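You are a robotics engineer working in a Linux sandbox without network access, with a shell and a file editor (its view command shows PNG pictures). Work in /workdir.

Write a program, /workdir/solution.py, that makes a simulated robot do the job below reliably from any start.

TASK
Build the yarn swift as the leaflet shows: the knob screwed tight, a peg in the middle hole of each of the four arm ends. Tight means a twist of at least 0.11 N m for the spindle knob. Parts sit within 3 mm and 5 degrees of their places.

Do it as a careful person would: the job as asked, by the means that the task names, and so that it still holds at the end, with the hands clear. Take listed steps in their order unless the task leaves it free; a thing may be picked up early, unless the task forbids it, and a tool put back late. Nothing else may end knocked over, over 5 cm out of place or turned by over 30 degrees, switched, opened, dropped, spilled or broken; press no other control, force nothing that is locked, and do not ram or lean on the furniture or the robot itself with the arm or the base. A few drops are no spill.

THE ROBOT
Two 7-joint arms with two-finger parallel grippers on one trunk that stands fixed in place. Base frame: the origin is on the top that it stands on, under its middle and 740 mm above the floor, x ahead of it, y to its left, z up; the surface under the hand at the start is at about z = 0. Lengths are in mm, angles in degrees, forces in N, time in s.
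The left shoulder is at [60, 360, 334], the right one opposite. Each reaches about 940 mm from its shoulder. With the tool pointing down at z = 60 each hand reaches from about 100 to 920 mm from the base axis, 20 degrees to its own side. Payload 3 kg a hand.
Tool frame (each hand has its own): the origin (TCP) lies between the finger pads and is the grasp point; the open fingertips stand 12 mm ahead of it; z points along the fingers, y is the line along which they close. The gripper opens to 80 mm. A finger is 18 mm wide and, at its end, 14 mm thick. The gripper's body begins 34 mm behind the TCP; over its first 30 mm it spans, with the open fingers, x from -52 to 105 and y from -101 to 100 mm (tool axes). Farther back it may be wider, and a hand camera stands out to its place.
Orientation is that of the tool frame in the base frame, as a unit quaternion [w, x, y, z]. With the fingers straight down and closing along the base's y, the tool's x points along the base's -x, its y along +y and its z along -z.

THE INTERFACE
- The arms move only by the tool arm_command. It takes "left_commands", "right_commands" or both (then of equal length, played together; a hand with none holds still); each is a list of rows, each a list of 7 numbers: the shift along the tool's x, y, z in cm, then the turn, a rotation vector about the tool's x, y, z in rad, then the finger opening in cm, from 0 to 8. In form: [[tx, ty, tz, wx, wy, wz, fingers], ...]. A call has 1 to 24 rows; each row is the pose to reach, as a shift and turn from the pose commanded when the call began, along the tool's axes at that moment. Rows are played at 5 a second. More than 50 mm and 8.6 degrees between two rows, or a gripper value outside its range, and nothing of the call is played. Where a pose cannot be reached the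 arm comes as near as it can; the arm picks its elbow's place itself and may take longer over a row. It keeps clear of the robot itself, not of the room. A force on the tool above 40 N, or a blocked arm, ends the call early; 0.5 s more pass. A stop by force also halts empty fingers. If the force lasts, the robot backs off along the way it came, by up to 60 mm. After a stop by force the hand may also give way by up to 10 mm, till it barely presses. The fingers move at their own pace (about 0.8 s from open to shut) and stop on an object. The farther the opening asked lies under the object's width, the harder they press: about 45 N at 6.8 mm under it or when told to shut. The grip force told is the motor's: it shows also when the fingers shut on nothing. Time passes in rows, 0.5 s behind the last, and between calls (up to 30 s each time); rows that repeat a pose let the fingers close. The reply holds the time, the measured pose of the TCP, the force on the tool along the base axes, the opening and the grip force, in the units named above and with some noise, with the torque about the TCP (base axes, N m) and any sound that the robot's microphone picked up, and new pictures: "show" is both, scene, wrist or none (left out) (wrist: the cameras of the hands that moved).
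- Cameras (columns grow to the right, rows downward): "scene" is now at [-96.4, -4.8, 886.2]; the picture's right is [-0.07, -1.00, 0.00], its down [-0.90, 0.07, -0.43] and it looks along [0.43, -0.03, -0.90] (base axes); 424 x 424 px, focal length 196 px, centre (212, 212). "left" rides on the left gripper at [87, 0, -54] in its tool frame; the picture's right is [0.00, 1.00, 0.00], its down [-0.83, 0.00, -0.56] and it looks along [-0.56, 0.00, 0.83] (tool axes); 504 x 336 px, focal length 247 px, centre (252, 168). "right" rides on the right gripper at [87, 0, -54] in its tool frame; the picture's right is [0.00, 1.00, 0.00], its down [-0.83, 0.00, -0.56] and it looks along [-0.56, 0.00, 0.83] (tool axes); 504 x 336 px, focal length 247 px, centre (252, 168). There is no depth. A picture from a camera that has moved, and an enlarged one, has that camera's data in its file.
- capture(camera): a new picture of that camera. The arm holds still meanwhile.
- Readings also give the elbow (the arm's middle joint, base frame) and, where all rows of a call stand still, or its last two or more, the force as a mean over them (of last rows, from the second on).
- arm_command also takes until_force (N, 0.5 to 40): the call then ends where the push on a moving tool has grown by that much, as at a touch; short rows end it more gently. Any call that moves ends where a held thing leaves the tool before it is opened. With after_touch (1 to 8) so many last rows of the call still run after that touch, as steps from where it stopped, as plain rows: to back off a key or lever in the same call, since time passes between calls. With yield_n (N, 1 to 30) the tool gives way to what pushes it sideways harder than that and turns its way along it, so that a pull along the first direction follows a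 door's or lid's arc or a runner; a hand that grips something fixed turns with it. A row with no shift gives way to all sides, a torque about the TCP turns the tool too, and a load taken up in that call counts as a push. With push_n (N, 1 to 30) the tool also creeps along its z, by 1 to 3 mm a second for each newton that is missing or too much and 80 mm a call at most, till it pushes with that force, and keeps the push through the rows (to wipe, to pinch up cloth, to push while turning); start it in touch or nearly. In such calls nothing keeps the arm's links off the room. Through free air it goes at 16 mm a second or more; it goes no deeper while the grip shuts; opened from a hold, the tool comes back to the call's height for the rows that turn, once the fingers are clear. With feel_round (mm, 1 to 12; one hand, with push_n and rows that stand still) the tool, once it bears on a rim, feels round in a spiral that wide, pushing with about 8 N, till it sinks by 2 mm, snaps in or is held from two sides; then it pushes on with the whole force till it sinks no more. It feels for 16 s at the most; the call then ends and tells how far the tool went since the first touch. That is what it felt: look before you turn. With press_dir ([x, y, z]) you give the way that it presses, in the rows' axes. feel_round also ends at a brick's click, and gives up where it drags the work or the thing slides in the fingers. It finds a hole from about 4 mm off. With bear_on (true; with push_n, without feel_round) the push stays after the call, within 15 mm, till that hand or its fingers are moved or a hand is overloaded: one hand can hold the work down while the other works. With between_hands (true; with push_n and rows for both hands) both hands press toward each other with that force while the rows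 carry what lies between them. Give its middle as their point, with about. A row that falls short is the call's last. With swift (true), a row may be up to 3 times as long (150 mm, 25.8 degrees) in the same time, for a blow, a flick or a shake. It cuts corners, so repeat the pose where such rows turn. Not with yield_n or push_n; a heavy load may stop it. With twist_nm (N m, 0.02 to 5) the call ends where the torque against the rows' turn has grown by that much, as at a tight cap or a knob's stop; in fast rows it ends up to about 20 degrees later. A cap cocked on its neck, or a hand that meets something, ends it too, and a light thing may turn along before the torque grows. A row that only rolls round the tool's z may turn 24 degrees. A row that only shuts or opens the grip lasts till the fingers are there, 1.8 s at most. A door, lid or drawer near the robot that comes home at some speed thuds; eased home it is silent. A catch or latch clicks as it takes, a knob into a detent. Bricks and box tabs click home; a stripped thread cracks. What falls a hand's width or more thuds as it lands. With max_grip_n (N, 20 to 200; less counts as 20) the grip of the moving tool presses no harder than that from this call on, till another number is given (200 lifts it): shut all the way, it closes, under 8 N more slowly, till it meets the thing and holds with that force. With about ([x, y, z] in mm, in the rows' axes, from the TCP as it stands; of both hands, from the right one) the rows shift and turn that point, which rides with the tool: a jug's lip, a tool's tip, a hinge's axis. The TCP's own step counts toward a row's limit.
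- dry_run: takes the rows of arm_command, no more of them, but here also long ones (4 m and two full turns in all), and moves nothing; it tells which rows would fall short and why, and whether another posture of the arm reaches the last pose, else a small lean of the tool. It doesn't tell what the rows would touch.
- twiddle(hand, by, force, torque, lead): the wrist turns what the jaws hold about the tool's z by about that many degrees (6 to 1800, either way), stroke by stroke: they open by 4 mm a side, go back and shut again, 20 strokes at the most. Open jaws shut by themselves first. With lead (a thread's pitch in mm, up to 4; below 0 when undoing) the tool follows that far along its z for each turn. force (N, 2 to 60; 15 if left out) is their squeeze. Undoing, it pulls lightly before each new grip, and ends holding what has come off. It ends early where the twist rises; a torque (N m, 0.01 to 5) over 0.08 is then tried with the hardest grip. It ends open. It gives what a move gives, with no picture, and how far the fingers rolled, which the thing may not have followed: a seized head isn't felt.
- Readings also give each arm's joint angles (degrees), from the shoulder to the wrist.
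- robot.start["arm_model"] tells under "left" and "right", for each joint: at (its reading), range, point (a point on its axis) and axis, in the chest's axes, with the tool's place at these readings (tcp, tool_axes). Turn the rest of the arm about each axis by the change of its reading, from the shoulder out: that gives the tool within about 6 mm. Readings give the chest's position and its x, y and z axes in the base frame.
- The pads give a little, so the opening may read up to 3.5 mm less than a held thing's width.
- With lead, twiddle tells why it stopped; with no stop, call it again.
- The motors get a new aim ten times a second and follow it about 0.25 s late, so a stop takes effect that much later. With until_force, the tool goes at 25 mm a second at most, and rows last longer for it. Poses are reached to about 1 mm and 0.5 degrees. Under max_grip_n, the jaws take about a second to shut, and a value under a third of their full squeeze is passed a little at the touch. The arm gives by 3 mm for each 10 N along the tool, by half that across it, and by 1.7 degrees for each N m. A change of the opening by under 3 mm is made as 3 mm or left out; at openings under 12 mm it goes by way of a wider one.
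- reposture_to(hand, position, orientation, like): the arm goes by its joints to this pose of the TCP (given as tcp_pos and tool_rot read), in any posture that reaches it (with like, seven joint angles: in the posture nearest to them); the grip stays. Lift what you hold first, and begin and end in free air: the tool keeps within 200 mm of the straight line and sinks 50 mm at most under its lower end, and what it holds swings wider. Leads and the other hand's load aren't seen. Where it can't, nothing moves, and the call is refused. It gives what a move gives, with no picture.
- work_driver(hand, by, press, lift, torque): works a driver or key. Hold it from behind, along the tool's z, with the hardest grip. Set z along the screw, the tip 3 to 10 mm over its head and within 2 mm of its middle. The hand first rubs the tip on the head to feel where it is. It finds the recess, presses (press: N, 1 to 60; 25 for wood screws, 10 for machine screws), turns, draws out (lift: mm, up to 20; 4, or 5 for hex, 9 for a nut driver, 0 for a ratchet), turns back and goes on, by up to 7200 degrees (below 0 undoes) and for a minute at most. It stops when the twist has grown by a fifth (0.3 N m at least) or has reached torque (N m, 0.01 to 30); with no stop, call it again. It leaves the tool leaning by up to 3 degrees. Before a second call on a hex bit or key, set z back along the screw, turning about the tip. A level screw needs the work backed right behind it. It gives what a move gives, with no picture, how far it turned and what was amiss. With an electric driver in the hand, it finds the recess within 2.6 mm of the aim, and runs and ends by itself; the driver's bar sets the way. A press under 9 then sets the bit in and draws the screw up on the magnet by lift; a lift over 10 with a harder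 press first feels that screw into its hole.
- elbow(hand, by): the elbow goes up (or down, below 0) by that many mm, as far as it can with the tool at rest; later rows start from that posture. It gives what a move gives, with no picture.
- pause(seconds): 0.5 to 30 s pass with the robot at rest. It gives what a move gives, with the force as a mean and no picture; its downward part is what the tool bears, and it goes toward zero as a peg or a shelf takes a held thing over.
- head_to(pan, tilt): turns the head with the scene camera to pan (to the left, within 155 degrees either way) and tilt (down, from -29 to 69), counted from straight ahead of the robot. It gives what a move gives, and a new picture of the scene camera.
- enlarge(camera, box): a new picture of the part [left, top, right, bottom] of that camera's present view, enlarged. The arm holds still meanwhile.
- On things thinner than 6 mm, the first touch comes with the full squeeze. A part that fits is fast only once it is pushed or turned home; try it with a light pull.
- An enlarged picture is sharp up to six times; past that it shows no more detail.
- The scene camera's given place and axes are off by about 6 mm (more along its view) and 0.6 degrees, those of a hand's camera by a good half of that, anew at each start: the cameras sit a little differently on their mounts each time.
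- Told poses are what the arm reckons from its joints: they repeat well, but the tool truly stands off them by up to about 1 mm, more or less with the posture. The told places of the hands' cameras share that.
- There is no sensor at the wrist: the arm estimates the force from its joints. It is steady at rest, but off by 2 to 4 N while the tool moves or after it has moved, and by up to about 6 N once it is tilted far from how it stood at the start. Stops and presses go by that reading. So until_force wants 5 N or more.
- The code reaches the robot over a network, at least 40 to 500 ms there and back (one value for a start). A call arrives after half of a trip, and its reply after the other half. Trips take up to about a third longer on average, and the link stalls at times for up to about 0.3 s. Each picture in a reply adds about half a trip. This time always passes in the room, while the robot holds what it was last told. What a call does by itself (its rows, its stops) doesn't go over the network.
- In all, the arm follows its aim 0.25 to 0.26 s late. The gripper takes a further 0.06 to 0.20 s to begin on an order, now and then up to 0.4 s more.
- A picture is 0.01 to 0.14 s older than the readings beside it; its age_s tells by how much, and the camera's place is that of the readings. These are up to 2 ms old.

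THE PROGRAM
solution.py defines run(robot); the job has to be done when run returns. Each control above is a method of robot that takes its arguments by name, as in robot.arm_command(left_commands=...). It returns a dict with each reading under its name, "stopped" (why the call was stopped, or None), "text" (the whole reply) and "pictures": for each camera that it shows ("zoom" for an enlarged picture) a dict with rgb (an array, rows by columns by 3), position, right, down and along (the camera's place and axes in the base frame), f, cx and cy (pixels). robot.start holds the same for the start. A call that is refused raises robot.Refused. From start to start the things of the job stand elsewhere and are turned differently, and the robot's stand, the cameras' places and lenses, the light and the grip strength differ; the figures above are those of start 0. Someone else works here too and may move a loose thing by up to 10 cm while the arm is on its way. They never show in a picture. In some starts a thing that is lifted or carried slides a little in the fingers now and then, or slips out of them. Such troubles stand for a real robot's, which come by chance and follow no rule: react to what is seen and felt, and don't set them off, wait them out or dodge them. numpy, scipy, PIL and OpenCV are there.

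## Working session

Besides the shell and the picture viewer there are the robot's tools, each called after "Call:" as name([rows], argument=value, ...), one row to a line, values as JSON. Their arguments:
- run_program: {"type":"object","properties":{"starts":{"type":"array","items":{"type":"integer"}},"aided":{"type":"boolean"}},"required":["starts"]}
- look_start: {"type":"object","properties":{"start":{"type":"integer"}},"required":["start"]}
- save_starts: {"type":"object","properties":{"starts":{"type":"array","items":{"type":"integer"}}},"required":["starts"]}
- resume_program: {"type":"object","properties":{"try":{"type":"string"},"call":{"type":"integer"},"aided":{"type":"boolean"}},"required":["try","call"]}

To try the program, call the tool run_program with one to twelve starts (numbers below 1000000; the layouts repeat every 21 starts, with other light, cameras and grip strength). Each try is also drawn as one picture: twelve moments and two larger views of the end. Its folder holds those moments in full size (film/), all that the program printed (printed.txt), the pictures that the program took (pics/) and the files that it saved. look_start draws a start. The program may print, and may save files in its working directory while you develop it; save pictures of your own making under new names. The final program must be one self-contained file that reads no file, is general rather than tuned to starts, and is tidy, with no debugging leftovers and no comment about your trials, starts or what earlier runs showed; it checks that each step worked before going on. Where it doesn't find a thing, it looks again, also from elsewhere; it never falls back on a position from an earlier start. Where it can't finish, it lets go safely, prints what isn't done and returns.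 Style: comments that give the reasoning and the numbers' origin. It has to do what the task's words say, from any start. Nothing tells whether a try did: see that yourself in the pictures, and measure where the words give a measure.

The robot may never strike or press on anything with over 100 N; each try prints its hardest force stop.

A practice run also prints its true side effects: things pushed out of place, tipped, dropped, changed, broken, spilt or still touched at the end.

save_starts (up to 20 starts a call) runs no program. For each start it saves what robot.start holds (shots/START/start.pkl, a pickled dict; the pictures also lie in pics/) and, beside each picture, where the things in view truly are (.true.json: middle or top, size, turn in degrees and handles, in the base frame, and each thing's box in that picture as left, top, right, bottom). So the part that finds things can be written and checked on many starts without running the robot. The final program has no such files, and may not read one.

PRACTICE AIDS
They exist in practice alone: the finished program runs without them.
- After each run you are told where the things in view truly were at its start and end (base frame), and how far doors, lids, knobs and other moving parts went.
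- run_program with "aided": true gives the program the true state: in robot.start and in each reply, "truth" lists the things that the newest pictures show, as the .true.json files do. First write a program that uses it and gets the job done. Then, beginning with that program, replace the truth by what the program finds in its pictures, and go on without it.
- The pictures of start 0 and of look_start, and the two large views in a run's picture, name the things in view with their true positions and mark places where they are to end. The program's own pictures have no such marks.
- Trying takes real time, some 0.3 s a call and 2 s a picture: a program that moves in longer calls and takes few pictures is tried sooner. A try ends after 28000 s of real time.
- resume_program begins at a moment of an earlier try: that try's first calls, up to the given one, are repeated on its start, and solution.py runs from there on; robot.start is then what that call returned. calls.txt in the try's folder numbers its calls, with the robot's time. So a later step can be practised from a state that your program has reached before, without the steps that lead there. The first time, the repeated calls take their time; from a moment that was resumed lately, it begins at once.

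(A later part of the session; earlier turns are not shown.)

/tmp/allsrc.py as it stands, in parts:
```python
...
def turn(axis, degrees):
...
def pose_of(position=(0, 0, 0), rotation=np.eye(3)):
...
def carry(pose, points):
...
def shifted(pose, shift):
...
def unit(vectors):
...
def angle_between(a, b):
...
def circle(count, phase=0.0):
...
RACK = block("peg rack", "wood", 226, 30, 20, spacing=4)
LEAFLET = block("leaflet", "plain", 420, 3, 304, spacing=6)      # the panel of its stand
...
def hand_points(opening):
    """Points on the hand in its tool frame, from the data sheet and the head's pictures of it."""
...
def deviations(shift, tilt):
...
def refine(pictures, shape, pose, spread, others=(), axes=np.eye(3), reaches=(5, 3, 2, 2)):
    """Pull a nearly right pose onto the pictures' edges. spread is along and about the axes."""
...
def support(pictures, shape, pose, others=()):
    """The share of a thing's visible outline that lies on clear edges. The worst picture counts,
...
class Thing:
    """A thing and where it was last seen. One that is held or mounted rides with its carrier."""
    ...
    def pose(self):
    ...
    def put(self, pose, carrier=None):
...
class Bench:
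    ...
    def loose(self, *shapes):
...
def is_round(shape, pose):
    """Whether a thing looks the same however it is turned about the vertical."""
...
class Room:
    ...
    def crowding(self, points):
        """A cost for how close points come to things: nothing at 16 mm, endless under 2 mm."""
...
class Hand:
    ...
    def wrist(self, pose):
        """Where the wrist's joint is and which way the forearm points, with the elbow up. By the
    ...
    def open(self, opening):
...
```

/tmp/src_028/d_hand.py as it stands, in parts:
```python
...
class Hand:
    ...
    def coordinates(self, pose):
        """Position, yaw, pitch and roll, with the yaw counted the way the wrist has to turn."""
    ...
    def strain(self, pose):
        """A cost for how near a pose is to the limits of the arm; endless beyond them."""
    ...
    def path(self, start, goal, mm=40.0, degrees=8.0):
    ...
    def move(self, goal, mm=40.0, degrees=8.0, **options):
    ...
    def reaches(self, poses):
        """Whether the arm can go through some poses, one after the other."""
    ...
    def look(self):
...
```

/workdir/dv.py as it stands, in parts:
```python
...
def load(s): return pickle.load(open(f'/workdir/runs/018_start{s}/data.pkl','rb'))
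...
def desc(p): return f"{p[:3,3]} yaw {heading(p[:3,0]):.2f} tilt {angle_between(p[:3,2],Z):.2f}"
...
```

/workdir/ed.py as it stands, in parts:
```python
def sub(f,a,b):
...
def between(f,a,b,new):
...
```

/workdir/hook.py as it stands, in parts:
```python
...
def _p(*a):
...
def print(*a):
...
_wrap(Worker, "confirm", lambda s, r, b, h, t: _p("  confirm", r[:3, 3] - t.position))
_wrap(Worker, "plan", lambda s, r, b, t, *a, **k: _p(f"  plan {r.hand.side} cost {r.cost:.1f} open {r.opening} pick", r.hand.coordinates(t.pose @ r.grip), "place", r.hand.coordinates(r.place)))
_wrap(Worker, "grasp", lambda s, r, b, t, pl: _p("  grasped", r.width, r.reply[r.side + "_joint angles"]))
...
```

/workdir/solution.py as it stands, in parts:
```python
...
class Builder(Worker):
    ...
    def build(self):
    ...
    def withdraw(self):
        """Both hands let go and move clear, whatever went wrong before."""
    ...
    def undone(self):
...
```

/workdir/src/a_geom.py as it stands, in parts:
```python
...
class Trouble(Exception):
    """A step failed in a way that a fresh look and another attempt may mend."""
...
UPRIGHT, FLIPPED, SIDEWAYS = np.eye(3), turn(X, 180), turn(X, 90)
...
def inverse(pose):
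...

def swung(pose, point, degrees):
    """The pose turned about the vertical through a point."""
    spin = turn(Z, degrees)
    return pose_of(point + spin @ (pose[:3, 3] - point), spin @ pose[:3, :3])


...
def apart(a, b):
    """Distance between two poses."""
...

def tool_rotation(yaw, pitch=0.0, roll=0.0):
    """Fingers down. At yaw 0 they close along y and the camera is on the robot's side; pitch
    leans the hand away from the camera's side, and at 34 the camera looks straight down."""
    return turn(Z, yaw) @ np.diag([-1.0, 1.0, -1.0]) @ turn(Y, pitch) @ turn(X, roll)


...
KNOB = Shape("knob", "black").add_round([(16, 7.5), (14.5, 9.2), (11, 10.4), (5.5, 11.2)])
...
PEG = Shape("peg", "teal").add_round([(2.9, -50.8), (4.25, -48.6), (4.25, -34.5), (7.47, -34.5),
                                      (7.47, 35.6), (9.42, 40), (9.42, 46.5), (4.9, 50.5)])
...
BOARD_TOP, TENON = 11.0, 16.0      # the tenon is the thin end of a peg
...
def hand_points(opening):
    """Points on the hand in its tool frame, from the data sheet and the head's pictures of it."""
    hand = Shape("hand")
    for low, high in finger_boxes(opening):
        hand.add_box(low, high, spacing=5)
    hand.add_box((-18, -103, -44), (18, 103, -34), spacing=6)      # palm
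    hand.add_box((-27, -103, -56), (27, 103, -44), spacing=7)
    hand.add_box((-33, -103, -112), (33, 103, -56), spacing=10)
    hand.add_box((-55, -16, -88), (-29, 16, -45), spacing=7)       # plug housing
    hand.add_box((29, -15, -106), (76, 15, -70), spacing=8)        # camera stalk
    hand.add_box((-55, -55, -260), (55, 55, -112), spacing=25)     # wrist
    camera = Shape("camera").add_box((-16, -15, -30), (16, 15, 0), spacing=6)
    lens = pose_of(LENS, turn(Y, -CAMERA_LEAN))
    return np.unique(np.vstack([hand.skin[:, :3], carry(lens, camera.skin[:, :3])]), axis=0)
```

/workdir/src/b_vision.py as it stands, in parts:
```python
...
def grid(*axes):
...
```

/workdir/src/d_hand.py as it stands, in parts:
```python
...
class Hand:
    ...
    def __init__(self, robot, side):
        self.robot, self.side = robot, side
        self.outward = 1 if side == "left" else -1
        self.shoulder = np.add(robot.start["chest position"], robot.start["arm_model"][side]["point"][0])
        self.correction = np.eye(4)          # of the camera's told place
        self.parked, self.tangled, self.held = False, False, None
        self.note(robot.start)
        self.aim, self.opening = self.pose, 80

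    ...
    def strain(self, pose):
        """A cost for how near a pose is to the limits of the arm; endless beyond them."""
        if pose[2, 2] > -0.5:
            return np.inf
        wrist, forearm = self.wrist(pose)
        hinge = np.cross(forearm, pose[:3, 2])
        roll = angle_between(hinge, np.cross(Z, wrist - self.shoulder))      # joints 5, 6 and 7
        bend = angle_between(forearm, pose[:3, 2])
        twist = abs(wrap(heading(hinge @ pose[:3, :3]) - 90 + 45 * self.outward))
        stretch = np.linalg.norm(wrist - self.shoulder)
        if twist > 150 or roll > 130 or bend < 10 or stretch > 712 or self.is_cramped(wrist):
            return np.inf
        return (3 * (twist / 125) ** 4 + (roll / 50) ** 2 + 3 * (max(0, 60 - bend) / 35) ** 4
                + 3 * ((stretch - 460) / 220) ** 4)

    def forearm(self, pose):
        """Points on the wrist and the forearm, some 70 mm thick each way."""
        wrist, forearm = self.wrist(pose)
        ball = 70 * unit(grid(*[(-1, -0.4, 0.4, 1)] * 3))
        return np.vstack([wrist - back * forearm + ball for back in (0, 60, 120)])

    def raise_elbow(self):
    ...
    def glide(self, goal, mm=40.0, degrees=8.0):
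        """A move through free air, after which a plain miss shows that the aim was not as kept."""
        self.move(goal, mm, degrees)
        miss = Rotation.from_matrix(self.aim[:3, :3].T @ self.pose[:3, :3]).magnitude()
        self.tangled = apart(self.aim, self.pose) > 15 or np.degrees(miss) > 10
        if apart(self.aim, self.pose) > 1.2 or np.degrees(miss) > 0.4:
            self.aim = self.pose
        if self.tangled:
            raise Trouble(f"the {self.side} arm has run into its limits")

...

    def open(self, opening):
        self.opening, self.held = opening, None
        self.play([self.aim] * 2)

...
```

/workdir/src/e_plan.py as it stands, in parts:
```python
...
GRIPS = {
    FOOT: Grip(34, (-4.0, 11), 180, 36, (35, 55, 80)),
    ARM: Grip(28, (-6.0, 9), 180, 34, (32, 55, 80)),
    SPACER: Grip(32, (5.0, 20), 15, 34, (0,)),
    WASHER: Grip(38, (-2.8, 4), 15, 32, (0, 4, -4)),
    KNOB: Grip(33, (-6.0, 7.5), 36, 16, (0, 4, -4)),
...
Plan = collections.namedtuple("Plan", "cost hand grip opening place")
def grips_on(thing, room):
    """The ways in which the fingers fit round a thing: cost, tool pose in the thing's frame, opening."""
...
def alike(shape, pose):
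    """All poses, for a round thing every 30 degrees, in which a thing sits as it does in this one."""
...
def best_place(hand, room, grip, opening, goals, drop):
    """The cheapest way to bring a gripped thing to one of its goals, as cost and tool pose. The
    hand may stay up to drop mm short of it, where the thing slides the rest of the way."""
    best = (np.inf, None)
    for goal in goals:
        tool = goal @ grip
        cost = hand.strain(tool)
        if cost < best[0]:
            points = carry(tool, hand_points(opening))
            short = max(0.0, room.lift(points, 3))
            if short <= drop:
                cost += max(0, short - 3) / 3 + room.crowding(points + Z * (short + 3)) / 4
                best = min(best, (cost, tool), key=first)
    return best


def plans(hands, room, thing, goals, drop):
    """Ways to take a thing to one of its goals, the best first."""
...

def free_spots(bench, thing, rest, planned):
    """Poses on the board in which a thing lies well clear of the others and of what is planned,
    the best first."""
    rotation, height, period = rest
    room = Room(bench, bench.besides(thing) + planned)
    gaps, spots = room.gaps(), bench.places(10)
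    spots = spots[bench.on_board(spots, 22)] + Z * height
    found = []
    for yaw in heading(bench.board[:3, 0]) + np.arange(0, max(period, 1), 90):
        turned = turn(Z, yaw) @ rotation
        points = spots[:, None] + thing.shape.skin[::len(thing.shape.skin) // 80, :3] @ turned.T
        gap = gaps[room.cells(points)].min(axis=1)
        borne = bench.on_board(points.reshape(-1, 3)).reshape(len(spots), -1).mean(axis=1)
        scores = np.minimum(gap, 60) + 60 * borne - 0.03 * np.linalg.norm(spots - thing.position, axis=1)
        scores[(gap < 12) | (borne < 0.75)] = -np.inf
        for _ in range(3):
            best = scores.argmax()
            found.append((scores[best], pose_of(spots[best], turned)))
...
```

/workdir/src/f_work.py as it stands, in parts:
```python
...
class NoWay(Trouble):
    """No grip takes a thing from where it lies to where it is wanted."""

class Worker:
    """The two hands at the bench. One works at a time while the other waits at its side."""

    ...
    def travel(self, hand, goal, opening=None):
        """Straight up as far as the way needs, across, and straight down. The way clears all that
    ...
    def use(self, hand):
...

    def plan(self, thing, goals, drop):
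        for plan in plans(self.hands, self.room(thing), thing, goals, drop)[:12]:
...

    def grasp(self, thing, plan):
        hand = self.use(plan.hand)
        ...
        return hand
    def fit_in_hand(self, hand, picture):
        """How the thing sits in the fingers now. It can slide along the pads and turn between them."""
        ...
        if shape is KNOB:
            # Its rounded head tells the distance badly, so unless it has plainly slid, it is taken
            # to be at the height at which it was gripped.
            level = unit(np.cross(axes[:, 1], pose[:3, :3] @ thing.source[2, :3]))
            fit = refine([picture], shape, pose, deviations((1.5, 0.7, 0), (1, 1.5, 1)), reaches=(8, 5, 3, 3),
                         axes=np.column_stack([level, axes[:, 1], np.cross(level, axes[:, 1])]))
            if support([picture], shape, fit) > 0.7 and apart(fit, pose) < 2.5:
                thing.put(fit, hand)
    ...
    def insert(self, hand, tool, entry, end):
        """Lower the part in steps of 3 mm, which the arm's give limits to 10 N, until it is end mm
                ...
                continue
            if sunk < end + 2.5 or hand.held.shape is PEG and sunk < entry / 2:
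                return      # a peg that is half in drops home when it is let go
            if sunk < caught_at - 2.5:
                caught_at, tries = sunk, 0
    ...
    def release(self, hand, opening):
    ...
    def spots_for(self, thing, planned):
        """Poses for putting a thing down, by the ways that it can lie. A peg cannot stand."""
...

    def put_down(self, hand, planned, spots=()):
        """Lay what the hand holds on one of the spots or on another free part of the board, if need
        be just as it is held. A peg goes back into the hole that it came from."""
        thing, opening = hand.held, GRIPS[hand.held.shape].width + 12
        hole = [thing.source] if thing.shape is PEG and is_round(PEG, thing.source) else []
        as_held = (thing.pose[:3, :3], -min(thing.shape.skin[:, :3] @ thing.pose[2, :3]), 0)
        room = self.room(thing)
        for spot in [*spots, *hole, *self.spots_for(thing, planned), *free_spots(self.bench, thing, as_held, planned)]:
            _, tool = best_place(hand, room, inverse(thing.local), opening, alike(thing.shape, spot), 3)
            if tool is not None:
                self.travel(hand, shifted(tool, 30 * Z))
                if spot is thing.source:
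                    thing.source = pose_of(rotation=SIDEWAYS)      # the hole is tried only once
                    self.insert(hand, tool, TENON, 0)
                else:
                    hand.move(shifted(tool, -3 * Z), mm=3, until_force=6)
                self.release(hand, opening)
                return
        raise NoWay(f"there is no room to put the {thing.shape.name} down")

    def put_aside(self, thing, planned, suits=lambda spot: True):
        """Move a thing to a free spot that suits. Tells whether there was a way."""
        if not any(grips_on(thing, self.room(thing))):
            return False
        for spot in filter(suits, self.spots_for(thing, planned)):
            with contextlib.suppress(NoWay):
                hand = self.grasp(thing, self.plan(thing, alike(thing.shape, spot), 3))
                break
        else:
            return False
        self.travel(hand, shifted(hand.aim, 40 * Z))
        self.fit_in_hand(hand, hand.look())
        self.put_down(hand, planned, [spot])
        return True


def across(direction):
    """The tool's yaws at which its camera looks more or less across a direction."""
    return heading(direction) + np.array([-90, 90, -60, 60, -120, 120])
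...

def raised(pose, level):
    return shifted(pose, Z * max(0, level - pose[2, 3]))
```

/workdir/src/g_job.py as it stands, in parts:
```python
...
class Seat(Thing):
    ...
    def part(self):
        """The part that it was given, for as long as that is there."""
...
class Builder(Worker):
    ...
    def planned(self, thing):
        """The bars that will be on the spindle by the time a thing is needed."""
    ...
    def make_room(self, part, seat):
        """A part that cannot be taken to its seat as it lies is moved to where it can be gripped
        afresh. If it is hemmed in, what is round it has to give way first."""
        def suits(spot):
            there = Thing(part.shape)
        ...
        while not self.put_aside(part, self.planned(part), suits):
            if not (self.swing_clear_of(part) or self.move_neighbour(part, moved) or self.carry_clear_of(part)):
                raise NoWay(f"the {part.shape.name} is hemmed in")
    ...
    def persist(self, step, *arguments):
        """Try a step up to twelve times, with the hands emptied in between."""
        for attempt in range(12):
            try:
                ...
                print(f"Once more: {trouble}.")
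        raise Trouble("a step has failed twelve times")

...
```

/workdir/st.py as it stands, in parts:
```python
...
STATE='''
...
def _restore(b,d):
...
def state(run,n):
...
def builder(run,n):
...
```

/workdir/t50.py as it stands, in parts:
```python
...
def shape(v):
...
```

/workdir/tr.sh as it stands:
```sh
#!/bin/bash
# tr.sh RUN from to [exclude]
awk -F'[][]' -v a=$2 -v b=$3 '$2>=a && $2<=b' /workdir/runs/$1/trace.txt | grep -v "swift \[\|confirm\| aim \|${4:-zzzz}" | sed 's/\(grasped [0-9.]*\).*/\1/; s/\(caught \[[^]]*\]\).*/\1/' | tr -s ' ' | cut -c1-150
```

```bash
cd /workdir && cat > kin.py <<'P'
from dv import *
def fk(model,q,chest=np.array([0,0,334.])):
    P=np.array(model['point'],float); A=np.array(model['axis'],float); T=pose_of(model['tcp'],np.array(model['tool_axes']).T)
    for i in range(7):
        Rm=turn(A[i],q[i]-model['at'][i]); M=pose_of(P[i]-Rm@P[i],Rm)
        P[i+1:]=carry(M,P[i+1:]); A[i+1:]=A[i+1:]@Rm.T; T=M@T
    return P+chest,A,shifted(T,chest)
P
python3 - <<'P'
from st import *
from kin import fk
b=builder('033_start4',921); R=Run('033_start4')
m=b.robot.start['arm_model']['left']; h=b.hands[1]
for s in b.holes: print(s.position, s.part is not None)
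print([ (t.shape.name,t.position) for t in b.bench.things if t.shape in (LEAFLET,RACK)])
for n in (933,1058,1076,1078):
    r=R.log[n][2]; P,A,T=fk(m,r['left_joint angles']); print(n,r['left_joint angles'],'elbow',P[3],'wrist',P[4],'fore',-A[4],'j6',A[5],'flange',P[6],'model',h.wrist(T))
    for t in b.bench.things:
        pts=carry(t.pose,t.shape.skin[:,:3]); d=np.linalg.norm(pts-P[4],axis=1).min(); d2=np.linalg.norm(pts-P[6],axis=1).min()
        hp=carry(T,hand_points(27)); d3=np.linalg.norm(pts[::3,None]-hp[None,::3],axis=2).min()
        if min(d,d2)<130 or d3<30: print('   ',t.shape.name,t.position,round(d),round(d2),round(d3))
P
```

```text
[405.11  88.01 133.5 ] False
[ 405.68 -131.19  133.5 ] True
[ 624.88 -130.62  133.5 ] True
[624.31  88.59 133.5 ] True
[('leaflet', array([196.59,   0.06, 133.53])), ('peg rack', array([414.58, 257.71,  21.  ]))]
933 [38.2, 59.6, 26.4, 77.5, -86.1, 51.1, -69.4] elbow [280.86 139.5  430.21] wrist [ 420.9  -172.6   237.25] fore [ 0.23 -0.73 -0.64] j6 [ 0.69 -0.35  0.63] flange [ 470.75 -255.14  137.8 ] model (array([ 415.21, -170.13,  232.06]), array([ 0.4 , -0.59, -0.7 ]))
    arm [514.99 -21.3   90.  ] 141 126 34
    peg [ 405.68 -131.19  133.5 ] 66 133 31
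    peg [ 570.46 -250.6    19.5 ] 245 122 26
1058 [-97.1, -66.6, 142.5, 79.3, -13.7, 23.1, -96.4] elbow [148.84  52.66 399.51] wrist [ 398.97 -172.08  196.59] fore [ 0.65 -0.4  -0.64] j6 [0.73 0.13 0.67] flange [ 478.47 -260.89  126.03] model (array([ 423.04, -173.99,  218.61]), array([ 0.4 , -0.59, -0.69]))
    arm [514.99 -21.3   90.  ] 98 132 35
    peg [ 405.68 -131.19  133.5 ] 37 141 41
    peg [ 570.46 -250.6    19.5 ] 223 108 13
1076 [-96.7, -63.1, 142.6, 81.9, -14.7, 25.1, -97.0] elbow [146.05  56.55 418.6 ] wrist [ 398.01 -169.19  219.08] fore [ 0.65 -0.41 -0.64] j6 [0.74 0.14 0.66] flange [ 479.51 -254.88  146.97] model (array([ 421.39, -170.34,  240.08]), array([ 0.41, -0.6 , -0.69]))
    arm [514.99 -21.3   90.  ] 120 134 44
    peg [ 405.68 -131.19  133.5 ] 49 137 37
    peg [ 570.46 -250.6    19.5 ] 242 127 35
1078 [-97.4, -67.7, 142.8, 78.6, -14.3, 23.0, -96.0] elbow [150.27  51.8  393.19] wrist [ 398.95 -171.98  187.43] fore [ 0.65 -0.4  -0.65] j6 [0.73 0.11 0.67] flange [ 477.52 -260.66  115.67] model (array([ 422.62, -174.36,  209.13]), array([ 0.4 , -0.59, -0.7 ]))
    foot with spindle [514.99 -21.3   22.  ] 185 139 26
    arm [514.99 -21.3   90.  ] 89 129 33
    peg [ 405.68 -131.19  133.5 ] 33 141 41
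    peg [ 570.46 -250.6    19.5 ] 216 99 6
```

```bash
cd /workdir && grep -n "def span\|def grid\|def first" -A4 src/b_vision.py | head -30; python3 - <<'P'
from ed import *
sub('d_hand','''        if pose[2, 2] > -0.5:
            return np.inf
''','''        if angle_between(pose[:3, 2], -Z) > 81:
            return np.inf
''')
sub('d_hand','''        """Points on the wrist and the forearm, some 70 mm thick each way."""
        wrist, forearm = self.wrist(pose)
        ball = 70 * unit(grid(*[(-1, -0.4, 0.4, 1)] * 3))
        return np.vstack([wrist - back * forearm + ball for back in (0, 60, 120)])
''','''        """Points on the underside of the wrist and the forearm, which are some 70 mm thick each way."""
        wrist, forearm = self.wrist(pose)
        bowl = np.vstack([radius * circle(radius // 2 + 1) - np.sqrt(70 ** 2 - radius ** 2) * Z
                          for radius in range(0, 71, 14)])
        return np.vstack([wrist - back * forearm + bowl for back in (0, 60, 120)])
''')
sub('a_geom','spacing=25)     # wrist','spacing=19)     # wrist')
P
cat ed.py
```

```text
377:def grid(*axes):
378-    return np.stack(np.meshgrid(*axes, indexing="ij"), -1).reshape(-1, len(axes))
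379-
380-
381:def span(half, spacing):
382-    count = int(round(half / spacing))
383-    return spacing * np.arange(-count, count + 1)
384-
385-
--
446:def first(pair):
447-    return pair[0]
448-
449-
450-def stands_out(picture, shape, points, others):
def sub(f,a,b):
    f='/workdir/'+f; s=open(f).read(); assert s.count(a)==1,(f,a[:60],s.count(a)); open(f,'w').write(s.replace(a,b))
def between(f,a,b,new):
    f='/workdir/'+f; s=open(f).read(); assert s.count(a)==1,(f,a,s.count(a)); i=s.index(a); j=s.index(b,i) if b else len(s); open(f,'w').write(s[:i]+new+s[j:])Traceback (most recent call last):
  File "<stdin>", line 2, in <module>
  File "/workdir/ed.py", line 2, in sub
    f='/workdir/'+f; s=open(f).read(); assert s.count(a)==1,(f,a[:60],s.count(a)); open(f,'w').write(s.replace(a,b))
                       ~~~~^^^
FileNotFoundError: [Errno 2] No such file or directory: '/workdir/d_hand'
```

```bash
cd /workdir && python3 - <<'P'
import pickle,glob
for f in sorted(glob.glob('runs/0[23]*/log.pkl'))[-28:]:
    L=pickle.load(open(f,'rb'))
    bad=[n for n,l in enumerate(L) if l[0]=='dry_run' and 'every row is in reach' not in l[2]['text']]
    print(f.split('/')[1],len(L),sum(l[0]=='dry_run' for l in L),bad)
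P
grep -n "plans(\|self.plan(\|NoWay\|reaches(" src/*.py | grep -v "reaches=("
```

```text
028_start1 624 8 []
028_start23 774 13 [328]
028_start25 729 12 []
028_start26 762 13 []
028_start28 541 7 []
028_start3 818 14 []
028_start6 761 13 []
028_start8 774 11 []
029_start0 675 10 []
029_start1 857 13 []
029_start28 871 15 []
029_start3 828 15 []
030_start0 54 1 []
030_start2 51 1 []
030_start4 48 1 []
030_start5 51 1 []
031_start0 803 11 []
031_start2 535 8 []
031_start4 266 8 []
031_start5 589 7 []
032_start0 974 15 []
032_start2 518 8 [317]
032_start4 1373 19 [1237, 1328]
032_start5 1215 22 []
033_start0 828 18 [801, 802, 803]
033_start2 720 11 []
033_start4 1151 40 [832, 833, 834, 861, 862, 863, 891, 892, 893, 947, 980, 1012, 1092, 1093, 1129, 1130]
033_start7 900 15 []
src/d_hand.py:152:    def reaches(self, poses):
src/e_plan.py:75:def plans(hands, room, thing, goals, drop):
src/f_work.py:7:class NoWay(Trouble):
src/f_work.py:79:            raise NoWay("there is no place to look from")
src/f_work.py:172:        for plan in plans(self.hands, self.room(thing), thing, goals, drop)[:12]:
src/f_work.py:175:            if self.use(plan.hand).reaches([over, pick, over, onto, plan.place]):
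src/f_work.py:177:        raise NoWay(f"there is no way to take the {thing.shape.name} as it lies")
src/f_work.py:274:        raise NoWay(f"there is no room to put the {thing.shape.name} down")
src/f_work.py:281:            with contextlib.suppress(NoWay):
src/f_work.py:282:                hand = self.grasp(thing, self.plan(thing, alike(thing.shape, spot), 3))
src/g_job.py:127:                    raise NoWay(f"there is no way to put the {thing.shape.name} aside")
src/g_job.py:135:            return bool(plans(self.hands, self.room(part), there, alike(*seat), seat.drop))
src/g_job.py:140:                raise NoWay(f"the {part.shape.name} is hemmed in")
src/g_job.py:189:            plan = self.plan(part, alike(*seat), seat.drop)
src/g_job.py:190:        except NoWay:
src/g_job.py:312:            raise NoWay("there is no way to turn the arms")
```

```bash
cd /workdir && cp -r src /tmp/src_033 && python3 - <<'P'
from ed import *
sub('src/d_hand.py','''        if pose[2, 2] > -0.5:
            return np.inf
''','''        if angle_between(pose[:3, 2], -Z) > 81 or any(
                apart(pose, other) < 40 and turned_by(pose, other) < 25 for other in self.out_of_reach):
            return np.inf
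''')
sub('src/d_hand.py','''        """Points on the wrist and the forearm, some 70 mm thick each way."""
        wrist, forearm = self.wrist(pose)
        ball = 70 * unit(grid(*[(-1, -0.4, 0.4, 1)] * 3))
        return np.vstack([wrist - back * forearm + ball for back in (0, 60, 120)])
''','''        """Points on the underside of the wrist and the forearm, which are some 70 mm thick each way."""
        wrist, forearm = self.wrist(pose)
        bowl = np.vstack([radius * circle(radius // 2 + 1) - np.sqrt(70 ** 2 - radius ** 2) * Z
                          for radius in range(0, 71, 14)])
        return np.vstack([wrist - back * forearm + bowl for back in (0, 60, 120)])
''')
sub('src/d_hand.py','''        self.parked, self.tangled, self.held = False, False, None
''','''        self.out_of_reach = []               # poses at which the latest dry runs fell short
        self.parked, self.tangled, self.held = False, False, None
''')
sub('src/d_hand.py','''        miss = Rotation.from_matrix(self.aim[:3, :3].T @ self.pose[:3, :3]).magnitude()
        self.tangled = apart(self.aim, self.pose) > 15 or np.degrees(miss) > 10
        if apart(self.aim, self.pose) > 1.2 or np.degrees(miss) > 0.4:
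''','''        self.tangled = apart(self.aim, self.pose) > 15 or turned_by(self.aim, self.pose) > 10
        if apart(self.aim, self.pose) > 1.2 or turned_by(self.aim, self.pose) > 0.4:
''')
between('src/d_hand.py','    def reaches(self, poses):','    def open(self','''    def reaches(self, *poses):
        """Whether the arm can come down on some poses, one after the other."""
        way = [self.aim]
        for pose in poses:
            way += [raised(pose, 260), pose]
            rows = [row for start, goal in itertools.pairwise(way) for row in self.path(start, goal, 1000, 90)]
            if "every row is in reach" not in self.robot.dry_run(**self.rows(rows[:24]))["text"]:
                self.out_of_reach.append(pose)
                return False
            way.append(raised(pose, 260))
        return True

''')
sub('src/f_work.py','''

def raised(pose, level):
    return shifted(pose, Z * max(0, level - pose[2, 3]))''','')
sub('src/a_geom.py','''def swung(pose''','''def raised(pose, level):
    return shifted(pose, Z * max(0, level - pose[2, 3]))


def swung(pose''')
sub('src/a_geom.py','''def tool_rotation(''','''def turned_by(a, b):
    """Angle between two poses."""
    return np.degrees(Rotation.from_matrix(a[:3, :3].T @ b[:3, :3]).magnitude())


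def tool_rotation(''')
sub('src/e_plan.py','''room.crowding(points + Z * (short + 3)) / 4
                best = min(best, (cost, tool), key=first)
''','''room.crowding(points + Z * (short + 3)) / 4
                best = min(best, (cost + room.crowding(hand.forearm(tool)), tool), key=first)
''')
between('src/e_plan.py','def plans(','def free_spots','''def best_plan(hands, room, thing, grips, goals, drop):
    """The cheapest way to take a thing to one of its goals by one of some grips, or None."""
    picks = [(cost + hand.strain(tool) + room.crowding(hand.forearm(tool)) + hand.parked, hand, grip, opening)
             for cost, grip, opening in grips
             for hand, tool in itertools.product(hands, [thing.pose @ grip])]
    least, best = np.inf, None
    for cost, hand, grip, opening in sorted(picks, key=first):
        if cost < least:
            more, place = best_place(hand, room, grip, opening, goals, drop)
            if cost + more < least:
                least, best = cost + more, Plan(cost + more, hand, grip, opening, place)
    return best


''')
between('src/f_work.py','class NoWay','class Worker','')
between('src/f_work.py','    def plan(self','    def grasp','''    def plan(self, thing, goals, drop, *without):
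        """The best way to take a thing to one of its goals that a dry run bears out, or None."""
        room = self.room(thing, *without)
        grips = list(grips_on(thing, room))
        for hand in self.hands:
            hand.out_of_reach.clear()
        for _ in range(8):
            plan = best_plan(self.hands, room, thing, grips, goals, drop)
            if plan is None or self.use(plan.hand).reaches(thing.pose @ plan.grip, plan.place):
                return plan
        return None

''')
between('src/f_work.py','    def put_down(self','def across','''    def put_down(self, hand, planned, spots=()):
        """Lay what the hand holds on one of the spots or on another free part of the board; if need
        be just as it is held, where it came from, or from a little way up. A peg out of the rack
        goes back into its hole."""
        thing, opening = hand.held, GRIPS[hand.held.shape].width + 12
        hole = [thing.source] if thing.shape is PEG and is_round(PEG, thing.source) else []
        as_held = (thing.pose[:3, :3], -min(thing.shape.skin[:, :3] @ thing.pose[2, :3]), 0)
        spots = [*spots, *hole, *self.spots_for(thing, planned),
                 *free_spots(self.bench, thing, as_held, planned), thing.source]
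        room = self.room(thing)
        for drop, spot in itertools.product((3, 10, 25), spots):
            _, tool = best_place(hand, room, inverse(thing.local), opening, alike(thing.shape, spot), drop)
            if tool is not None:
                self.travel(hand, shifted(tool, 30 * Z))
                if hole and spot is thing.source:
                    thing.source = pose_of(rotation=SIDEWAYS)      # the hole is tried only once
                    self.insert(hand, tool, TENON, 0)
                else:
                    hand.move(shifted(tool, -3 * Z), mm=3, until_force=6)
                self.release(hand, opening)
                return
        raise Trouble(f"there is no room to put the {thing.shape.name} down")

    def put_aside(self, thing, planned, cost_of=lambda spot: 0):
        """Move a thing to the cheapest free spot. Tells whether there was a way."""
        if not any(grips_on(thing, self.room(thing))):
            return False
        for cost, spot in sorted(((cost_of(spot), spot) for spot in self.spots_for(thing, planned)), key=first):
            if cost < np.inf and (plan := self.plan(thing, alike(thing.shape, spot), 3)):
                hand = self.grasp(thing, plan)
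                self.travel(hand, shifted(hand.aim, 40 * Z))
                self.fit_in_hand(hand, hand.look())
                self.put_down(hand, planned, [spot])
                return True
        return False


''')
sub('src/f_work.py','raise NoWay("there is no place to look from")','raise Trouble("there is no place to look from")')
sub('src/f_work.py','''            if sunk < end + 2.5 or hand.held.shape is PEG and sunk < entry / 2:
                return      # a peg that is half in drops home when it is let go
''','''            if sunk < end + 2.5 or hand.held.shape in (PEG, KNOB) and sunk < entry / 2:
                return      # half in, these settle by themselves when they are let go
''')
between('src/f_work.py','''            # Its rounded head tells''','''            if support([picture], shape, fit) > 0.7 and''','''            # Its rounded head tells the distance badly, so unless it has plainly slid, it is taken
            # to be as far along its axis as it was when it was gripped.
            sideways = unit(np.cross(axes[:, 1], pose[:3, 2]))
            fit = refine([picture], shape, pose, deviations((1.5, 0.7, 0), (1, 1.5, 1)), reaches=(8, 5, 3, 3),
                         axes=np.column_stack([sideways, axes[:, 1], np.cross(sideways, axes[:, 1])]))
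''')
between('src/g_job.py','        def suits(spot):','            if not (self.swing_clear_of','''        def cost_of(spot):
            there = Thing(part.shape)
            there.put(spot)
            plan = apart(spot, part.pose) > 30 and self.plan(there, alike(*seat), seat.drop, part)
            return plan.cost if plan else np.inf

        moved = [part]
        while not self.put_aside(part, self.planned(part), cost_of):
''')
sub('src/g_job.py','''        try:
            plan = self.plan(part, alike(*seat), seat.drop)
        except NoWay:
            self.make_room(part, seat)
            raise
''','''        plan = self.plan(part, alike(*seat), seat.drop)
        if plan is None:
            self.make_room(part, seat)
            raise Trouble(f"the {part.shape.name} could not be taken as it lay")
''')
s=open('src/g_job.py').read().replace('NoWay','Trouble'); open('src/g_job.py','w').write(s)
sub('src/g_job.py','up to twelve times','up to twenty times')
sub('src/g_job.py','for attempt in range(12)','for attempt in range(20)')
sub('src/g_job.py','failed twelve times','failed twenty times')
sub('hook.py','''lambda s, r, b, t, *a, **k: _p(f"  plan {r.hand.side}''','''lambda s, r, b, t, *a, **k: r and _p(f"  plan{'?' * (len(a) > 2)} {r.hand.side}''')
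P
tail -5 src/f_work.py; cat t45.py; cat > t55.py <<'P'
from st import *
b=builder('033_start0',800)
peg=b.bench.loose(PEG)[0]; seat=[h for h in b.holes if h.part is None][0]
for spot in [peg.pose]+b.spots_for(peg,b.planned(peg)):
    t=Thing(PEG); t.put(spot); room=b.room(peg); t0=time.time(); g=list(grips_on(t,room)); t1=time.time()
    p=best_plan(b.hands,room,t,g,alike(*seat),1)
    print(desc(spot),f'{t1-t0:.1f} {time.time()-t1:.1f}',p and (p.hand.side,round(p.cost,1),p.hand.coordinates(t.pose@p.grip).round(),p.hand.coordinates(p.place).round()))
P
python3 t55.py
```

```text
def cleared(room, pose):
    return shifted(pose, Z * headroom(room, carry(pose, hand_points(80))))

"""synthetic: a part lies somewhere round the swift; can the logic get it to its seat?"""
from dv import *
import collections as C
class Rb:
    Refused=RuntimeError
    def __init__(s,st): s.start=pickle.load(open(f'/workdir/shots/{st}/start.pkl','rb'))
Hand.reaches=lambda s,p:True
class M(Builder):
    def examine(s,t): pass
    def find_lost(s): pass
    def use(s,h): return h
    def grasp(s,t,pl):
        h=pl.hand; h.pose=h.aim=t.pose@pl.grip; h.held=t; t.source=t.pose; t.put(t.pose,h); h.look=lambda:None
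        def mv(g,**k): h.pose=h.aim=shifted(g,3*Z)
        h.move=mv; h.open=lambda o:setattr(h,'held',None); return h
    def travel(s,h,g,o=None): h.pose=h.aim=g
    def fit_in_hand(s,*a): pass
    def put_down(s,h,*a): s.acts.append('aside '+h.held.shape.name); Builder.put_down(s,h,*a)
    def swing(s,yaw):
        axis,bar=s.bench.base.position,s.mounted(ARM)[-1]; angle=wrap(yaw-heading(s.wheel.local[:3,0]),180)
        ways=[c+h.strain(bar.pose@g)+h.strain(swung(bar.pose@g,axis,angle)) for c,g,o in grips_on(bar,s.room(bar)) for h in s.hands]
        if min(ways,default=np.inf)==np.inf: raise NoWay('no swing')
        s.acts.append('swing'); s.wheel.put(swung(s.wheel.pose,axis,angle),s.bench.base)
    def carry_swift(s,g): s.acts.append(f'carry {apart(g,s.bench.base.pose):.0f}'); s.bench.base.put(g)
    def mount(s,seat):
        if seat.part: return
        h,pl=s.fetch(seat); t=h.held; h.held=None; seat.give(t,(pl.place@t.local)[:3,:3])
def scene(st,k):
    b=M(Rb(st)); b.acts=[]; T=truths(st); B=b.bench
    B.board=[p for s,p in T if s is BOARD][0]
    for s,p in T:
        for t in B.things:
            if t.shape is s and t.lost: t.put(p); break
    pegs=B.loose(PEG); B.things[KIT.index(RACK)].put(pose_of([*np.mean([p.position for p in pegs],0)[:2],21],turn(Z,heading(pegs[0].position-pegs[1].position))))
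    b.home=B.base.pose; b.tight=k==7
    for seat in b.stack[:k]:
        seat.give(b.choose(seat),seat.pose[:3,:3])
    return b
if __name__=='__main__':
  rng=np.random.default_rng(int(sys.argv[1])); N=int(sys.argv[2]); ks=eval(sys.argv[3])
  _pr=print
  for k in ks:
    for i in range(N):
        st=int(rng.choice([int(s) for s in sorted(os.listdir("shots")) if int(s)<10 and s!="3"])); b=scene(st,k); B=b.bench
        seat=b.stack[k] if k<7 else b.next_hole(); part=b.choose(seat); o=B.besides(part); src_=part.position
        low=Room(B,[t for t in o if t.position[2]<60])
        while True:
            p=src_+(seat.position-src_)*rng.uniform(0.3,1)+rng.normal(0,30,3); rests=RESTS[part.shape][part.shape is PEG:]; r,h,_=rests[rng.integers(len(rests))]
            pose=pose_of([p[0],p[1],B.ground(p[None])[0]+h],turn(Z,rng.uniform(0,360))@r)
            top=low.top[low.cells(p)]
            if 0<low.lift(pose[None,:3,3]-h*Z,2)<25 and part.shape is WASHER and apart(pose,B.base.pose)>40: pose=shifted(pose,Z*(low.lift(pose[None,:3,3]-h*Z,2)-2))
            pts=carry(pose,part.shape.skin[:,:3])
            if all(t.shape.depth_inside(carry(inverse(t.pose),pts)).max()<0.5 for t in o): break
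        part.put(pose); t0=time.time(); msgs=[]
        sys.modules["dv"].print=lambda *a: msgs.append(a[0])
        if k==7: b.choose=lambda seat:part
        try: b.persist(b.stack_up,seat) if k<7 else b.persist(b.mount,seat); ok='ok  '
        except Trouble: ok='FAIL'
        _pr(ok,k,st,part.shape.name,(pose[:3,3]-B.base.position).round(),f'r {np.hypot(*(pose[:3,3]-B.base.position)[:2]):.0f} tilt {angle_between(pose[:3,2],Z):.0f}',b.acts[:7],f'{time.time()-t0:.0f}s',msgs[-1][11:] if ok=='FAIL' else '',flush=True)
[502.41 220.64  19.5 ] yaw -179.41 tilt 90.00 0.1 0.0 ('left', np.float64(15.3), array([502., 248.,  27., -89., -26.,   0.]), array([394.,  64., 161., -35.,  64.,   0.]))
[500.  220.   19.5] yaw -179.92 tilt 90.00 0.1 0.0 ('left', np.float64(15.3), array([500., 248.,  27., -90., -26.,  -0.]), array([394.,  64., 161., -35.,  64.,   0.]))
[500.  220.   19.5] yaw 0.08 tilt 90.00 0.1 0.0 ('right', np.float64(20.9), array([500., 195.,  25.,  90., -10.,  -0.]), array([389.,  74., 159.,  85.,  80.,  -0.]))
[540.  220.   19.5] yaw 90.08 tilt 90.00 0.1 0.0 None
[540.  220.   19.5] yaw -89.92 tilt 90.00 0.1 0.0 ('right', np.float64(19.3), array([515., 220.,  25.,   0., -10.,  -0.]), array([389.,  74., 159.,  85.,  80.,  -0.]))
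[570.  260.   19.5] yaw -179.92 tilt 90.00 0.1 0.0 ('left', np.float64(13.2), array([570., 288.,  27., -90., -26.,  -0.]), array([394.,  64., 161., -35.,  64.,   0.]))
[570.  260.   19.5] yaw 0.08 tilt 90.00 0.1 0.0 ('left', np.float64(19.8), array([570., 235.,  25., -90.,  10.,   0.]), array([ 392.,   73.,  159., -125.,  -80.,   -0.]))
[500.  300.   19.5] yaw -179.92 tilt 90.00 0.1 0.0 ('left', np.float64(13.8), array([500., 329.,  27., -90., -34.,  -0.]), array([391.,  61., 162., -65.,  56.,   0.]))
[500.  300.   19.5] yaw 0.08 tilt 90.00 0.1 0.1 ('right', np.float64(16.2), array([500., 273.,  26.,  90., -18.,  -0.]), array([394.,  64., 160., -35.,  72.,   0.]))
[540.  300.   19.5] yaw 90.08 tilt 90.00 0.1 0.0 ('left', np.float64(12.8), array([ 569.,  300.,   27., -180.,  -34.,   -0.]), array([391.,  61., 162., -65.,  56.,   0.]))
[540.  300.   19.5] yaw -89.92 tilt 90.00 0.1 0.0 ('right', np.float64(21.3), array([512., 300.,  27., 180.,  26.,   0.]), array([395.,  67., 161., 175., -64.,  -0.]))
[610.  260.   19.5] yaw 90.08 tilt 90.00 0.1 0.0 ('left', np.float64(13.6), array([ 639.,  260.,   27., -180.,  -34.,   -0.]), array([391.,  61., 162., -65.,  56.,   0.]))
[610.  260.   19.5] yaw -89.92 tilt 90.00 0.1 0.1 ('right', np.float64(18.3), array([581., 260.,  27., 180.,  50.,   0.]), array([395.,  67., 163., 175., -40.,  -0.]))
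```

```bash
cd /workdir && python3 - <<'P'
from ed import *
s=open('src/f_work.py').read().rstrip('\n')+'\n'; open('src/f_work.py','w').write(s)
P
cat > mkres.py <<'P'
"""mkres.py RUN CALL 'python lines run with b' : dev build that resumes with the state of that moment"""
from st import *
import base64,zlib,subprocess
subprocess.run(['./build.sh',os.environ.get('DROPS','')])
D={}
for run,n,code in zip(sys.argv[1::3],sys.argv[2::3],sys.argv[3::3]):
    R=Run(run); n=int(n); r=R.log[n][2]
    D[tuple(r['left_tcp_pos'])+tuple(r['right_tcp_pos'])]=(state(run,n),code,R.log[0][2]['arm_model'])
blob=base64.b64encode(zlib.compress(pickle.dumps(D))).decode()
s=open('solution.py').read()+STATE+f'''
import base64 as _b, zlib as _z
_RES=_pk.loads(_z.decompress(_b.b64decode({blob!r})))
def _run(robot):
    here=np.array([*robot.start['left_tcp_pos'],*robot.start['right_tcp_pos']])
    d,code,model=_RES[min(_RES,key=lambda k:np.linalg.norm(here-k))]
    robot.start=dict(robot.start,arm_model=model)
    b=Builder(robot); _restore(b,d)
    try: exec(code,dict(globals(),b=b))
    except Trouble as t: print(f"Stopped: {{t}}.")
    b.withdraw(); print("Done; undone:",b.undone())
'''
open('solution.py','w').write(s)
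P
(python3 st.py 033_start0 792 & python3 st.py 033_start4 823; wait; python3 st.py 033_start2 594) 2>&1 | tail -3
PEGC='b.persist(b.mount,b.next_hole()); b.persist(b.bring_home); b.persist(b.square_up)'
python3 mkres.py 033_start0 792 "$PEGC" 033_start4 823 "$PEGC" 033_start2 594 'b.persist(b.stack_up,b.knob); b.persist(b.tighten)'
```

```text
{}
2351 solution.py
```

Call:
resume_program(try="033_start0", call=792)

```text
start 0: the program ran to its end; ended at 1314 s after 56 calls; force stops 0; side effects: none; picture: runs/034_start0/film.png
truly, at the start (base frame, mm): cross foot middle [410.0, -315.0, 22.0], turned 90.0 degrees; swift spacer middle [515.0, -230.0, 31.0], turned 90.0 degrees; swift arm middle [620.0, -256.0, 20.0], turned 90.0 degrees; nylon washer middle [515.0, -310.0, 15.0], turned 90.0 degrees; swift arm middle [620.0, 216.0, 20.0], turned 90.0 degrees; nylon washer middle [407.0, -56.0, 15.0], turned -30.0 degrees; yarn peg middle [415.0, 170.0, 66.0], turned 90.0 degrees; yarn peg middle [415.0, 228.0, 66.0], turned 90.0 degrees; yarn peg middle [415.0, 286.0, 66.0], turned 90.0 degrees; yarn peg middle [415.0, 344.0, 66.0], turned 90.0 degrees; spindle knob middle [515.0, 280.0, 22.0], turned 90.0 degrees; swift foot with spindle middle [515.0, -20.0, 67.0], turned 90.0 degrees; grey project board middle [515.0, -20.0, 16.0], turned 90.0 degrees; yarn swift leaflet middle [208.0, -31.0, 133.0], turned 80.0 degrees
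truly, at the end (base frame, mm): cross foot middle [516.0, -20.0, 22.0], turned -180.0 degrees; swift arm middle [516.0, -19.0, 90.0], turned 137.0 degrees; swift arm middle [516.0, -19.0, 90.0], turned 46.0 degrees; nylon washer middle [516.0, -20.0, 103.0], turned -63.0 degrees; yarn peg middle [404.0, 87.0, 133.0], turned -52.0 degrees; yarn peg middle [629.0, -126.0, 133.0], turned 45.0 degrees; yarn peg middle [408.0, -130.0, 133.0], turned 14.0 degrees; yarn peg middle [625.0, 91.0, 133.0], turned -13.0 degrees; spindle knob middle [516.0, -20.0, 119.0], turned 60.0 degrees; orange t-shirt middle [338.0, 569.0, 31.0], its own corners (two of the hem, then the upper outer ends) [[327.0, 601.0, 9.0], [320.0, 575.0, 1.0], [252.0, 511.0, 1.0], [438.0, 597.0, 2.0]], the middle of its top edge [355.0, 526.0, 2.0], 22% lying open
[56] Done; undone: []
calls 56 cpu 7
```

```bash
cd /workdir; ls runs | tail -3; ./tr.sh 034_start0 0 100; tail -c 300 solution.py
```

```text
033_start4
033_start7
034_start0
[8] examine peg [502.4 220.4 19.5] yaw -179.4 tilt 90.0 moved [ 2. -0.3 -1.5] lost []
[10] plan left cost 15.3 open 27 pick [502.2 248.3 26.7 -89.4 -26. 0. ] place [394.2 63.7 161.3 -34.6 64. 0. ]
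[19] grasped 13.9
[23] in hand [ 1.7 -0.5 -1. ] [0. 1.7 0. ] s 0.91
[34] inserted entry 16 end 0.0 at -1.3 off [-0.4 0.4] caught []
[39] sits peg True [-0.5 0.7 -0.7] tilt 0.4 q 0.99
[39] home [516.4 -20.8 22. ] yaw 90.0 tilt 0.0 -> [516.4 -20.8 22. ] yaw 90.0 tilt 0.0 of [515. -20. 22.] yaw 90.1 tilt 0.0
[54] swung to 45.0
[56] Done; undone: []
]])
    d,code,model=_RES[min(_RES,key=lambda k:np.linalg.norm(here-k))]
    robot.start=dict(robot.start,arm_model=model)
    b=Builder(robot); _restore(b,d)
    try: exec(code,dict(globals(),b=b))
    except Trouble as t: print(f"Stopped: {t}.")
    b.withdraw(); print("Done; undone:",b.undone())
```

Call:
resume_program(try="033_start4", call=823)

```text
start 4: the program ran to its end; ended at 1606 s after 177 calls; force stops 0; side effects: none; picture: runs/035_start4/film.png
truly, at the start (base frame, mm): cross foot middle [410.0, -315.0, 22.0], turned 90.0 degrees; swift spacer middle [515.0, -230.0, 31.0], turned 90.0 degrees; swift arm middle [627.0, -354.0, 20.0], turned 76.0 degrees; nylon washer middle [515.0, -310.0, 15.0], turned 90.0 degrees; swift arm middle [620.0, 216.0, 20.0], turned 90.0 degrees; nylon washer middle [324.0, 155.0, 4.0], turned 0.0 degrees; yarn peg middle [415.0, 170.0, 66.0], turned 90.0 degrees; yarn peg middle [415.0, 228.0, 66.0], turned 90.0 degrees; yarn peg middle [415.0, 286.0, 66.0], turned 90.0 degrees; yarn peg middle [415.0, 344.0, 66.0], turned 90.0 degrees; spindle knob middle [515.0, 280.0, 22.0], turned 90.0 degrees; swift foot with spindle middle [515.0, -20.0, 67.0], turned 90.0 degrees; grey project board middle [515.0, -20.0, 16.0], turned 90.0 degrees
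truly, at the end (base frame, mm): cross foot middle [515.0, -20.0, 22.0], turned 180.0 degrees; swift arm middle [516.0, -20.0, 90.0], turned 135.0 degrees; swift arm middle [515.0, -20.0, 90.0], turned 45.0 degrees; yarn peg middle [407.0, 90.0, 133.0], turned -46.0 degrees; yarn peg middle [625.0, -130.0, 133.0], turned 43.0 degrees; yarn peg middle [406.0, -130.0, 133.0], turned 15.0 degrees; yarn peg middle [625.0, 90.0, 133.0], turned -14.0 degrees; spindle knob middle [515.0, -20.0, 119.0], turned 49.0 degrees; orange t-shirt middle [339.0, 569.0, 31.0], its own corners (two of the hem, then the upper outer ends) [[327.0, 601.0, 9.0], [320.0, 575.0, 1.0], [252.0, 511.0, 1.0], [438.0, 596.0, 2.0]], the middle of its top edge [355.0, 525.0, 2.0], 22% lying open
[23] Once more: the peg has moved.
[57] Once more: the right arm was stopped: stopped in row 7 (right hand): the arm was blocked; the commanded pose is now the measured one.
[86] Once more: the peg slipped out of the fingers.
[123] Once more: the right arm was stopped: stopped in row 6 (right hand): the arm was blocked; the commanded pose is now the measured one.
[177] Done; undone: []
calls 177 cpu 25
```

Call:
resume_program(try="033_start2", call=594)

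```text
start 2: the program ran to its end; ended at 1238 s after 197 calls; force stops 0; side effects: none; picture: runs/036_start2/film.png
truly, at the start (base frame, mm): cross foot middle [410.0, -315.0, 22.0], turned 90.0 degrees; swift spacer middle [515.0, -230.0, 31.0], turned 90.0 degrees; swift arm middle [601.0, -375.0, 20.0], turned 83.0 degrees; nylon washer middle [515.0, -310.0, 15.0], turned 90.0 degrees; swift arm middle [620.0, 216.0, 20.0], turned 90.0 degrees; nylon washer middle [294.0, 239.0, 4.0], turned -50.0 degrees; yarn peg middle [415.0, 170.0, 66.0], turned 90.0 degrees; yarn peg middle [415.0, 228.0, 66.0], turned 90.0 degrees; yarn peg middle [415.0, 286.0, 66.0], turned 90.0 degrees; yarn peg middle [415.0, 344.0, 66.0], turned 90.0 degrees; spindle knob middle [474.0, 273.0, 22.0], turned 5.0 degrees; swift foot with spindle middle [515.0, -20.0, 67.0], turned 90.0 degrees; grey project board middle [515.0, -20.0, 16.0], turned 90.0 degrees
truly, at the end (base frame, mm): cross foot middle [515.0, -20.0, 22.0], turned 176.0 degrees; swift spacer middle [514.0, -19.0, 53.0], turned 174.0 degrees; swift arm middle [515.0, -19.0, 90.0], turned 132.0 degrees; swift arm middle [515.0, -19.0, 90.0], turned 41.0 degrees; nylon washer middle [515.0, -19.0, 103.0], turned -85.0 degrees; yarn peg middle [415.0, 170.0, 66.0], turned 90.0 degrees; yarn peg middle [415.0, 228.0, 66.0], turned 90.0 degrees; yarn peg middle [415.0, 286.0, 66.0], turned 90.0 degrees; yarn peg middle [415.0, 344.0, 66.0], turned 90.0 degrees; spindle knob middle [515.0, -20.0, 119.0], turned -73.0 degrees; orange t-shirt middle [338.0, 569.0, 31.0], its own corners (two of the hem, then the upper outer ends) [[327.0, 601.0, 9.0], [320.0, 575.0, 1.0], [252.0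, 511.0, 1.0], [438.0, 597.0, 2.0]], the middle of its top edge [355.0, 526.0, 2.0], 22% lying open
[189] The knob holds against 0.42 N m.
[197] Done; undone: ['an arm end has no peg', 'an arm end has no peg', 'an arm end has no peg', 'an arm end has no peg']
calls 197 cpu 13
```

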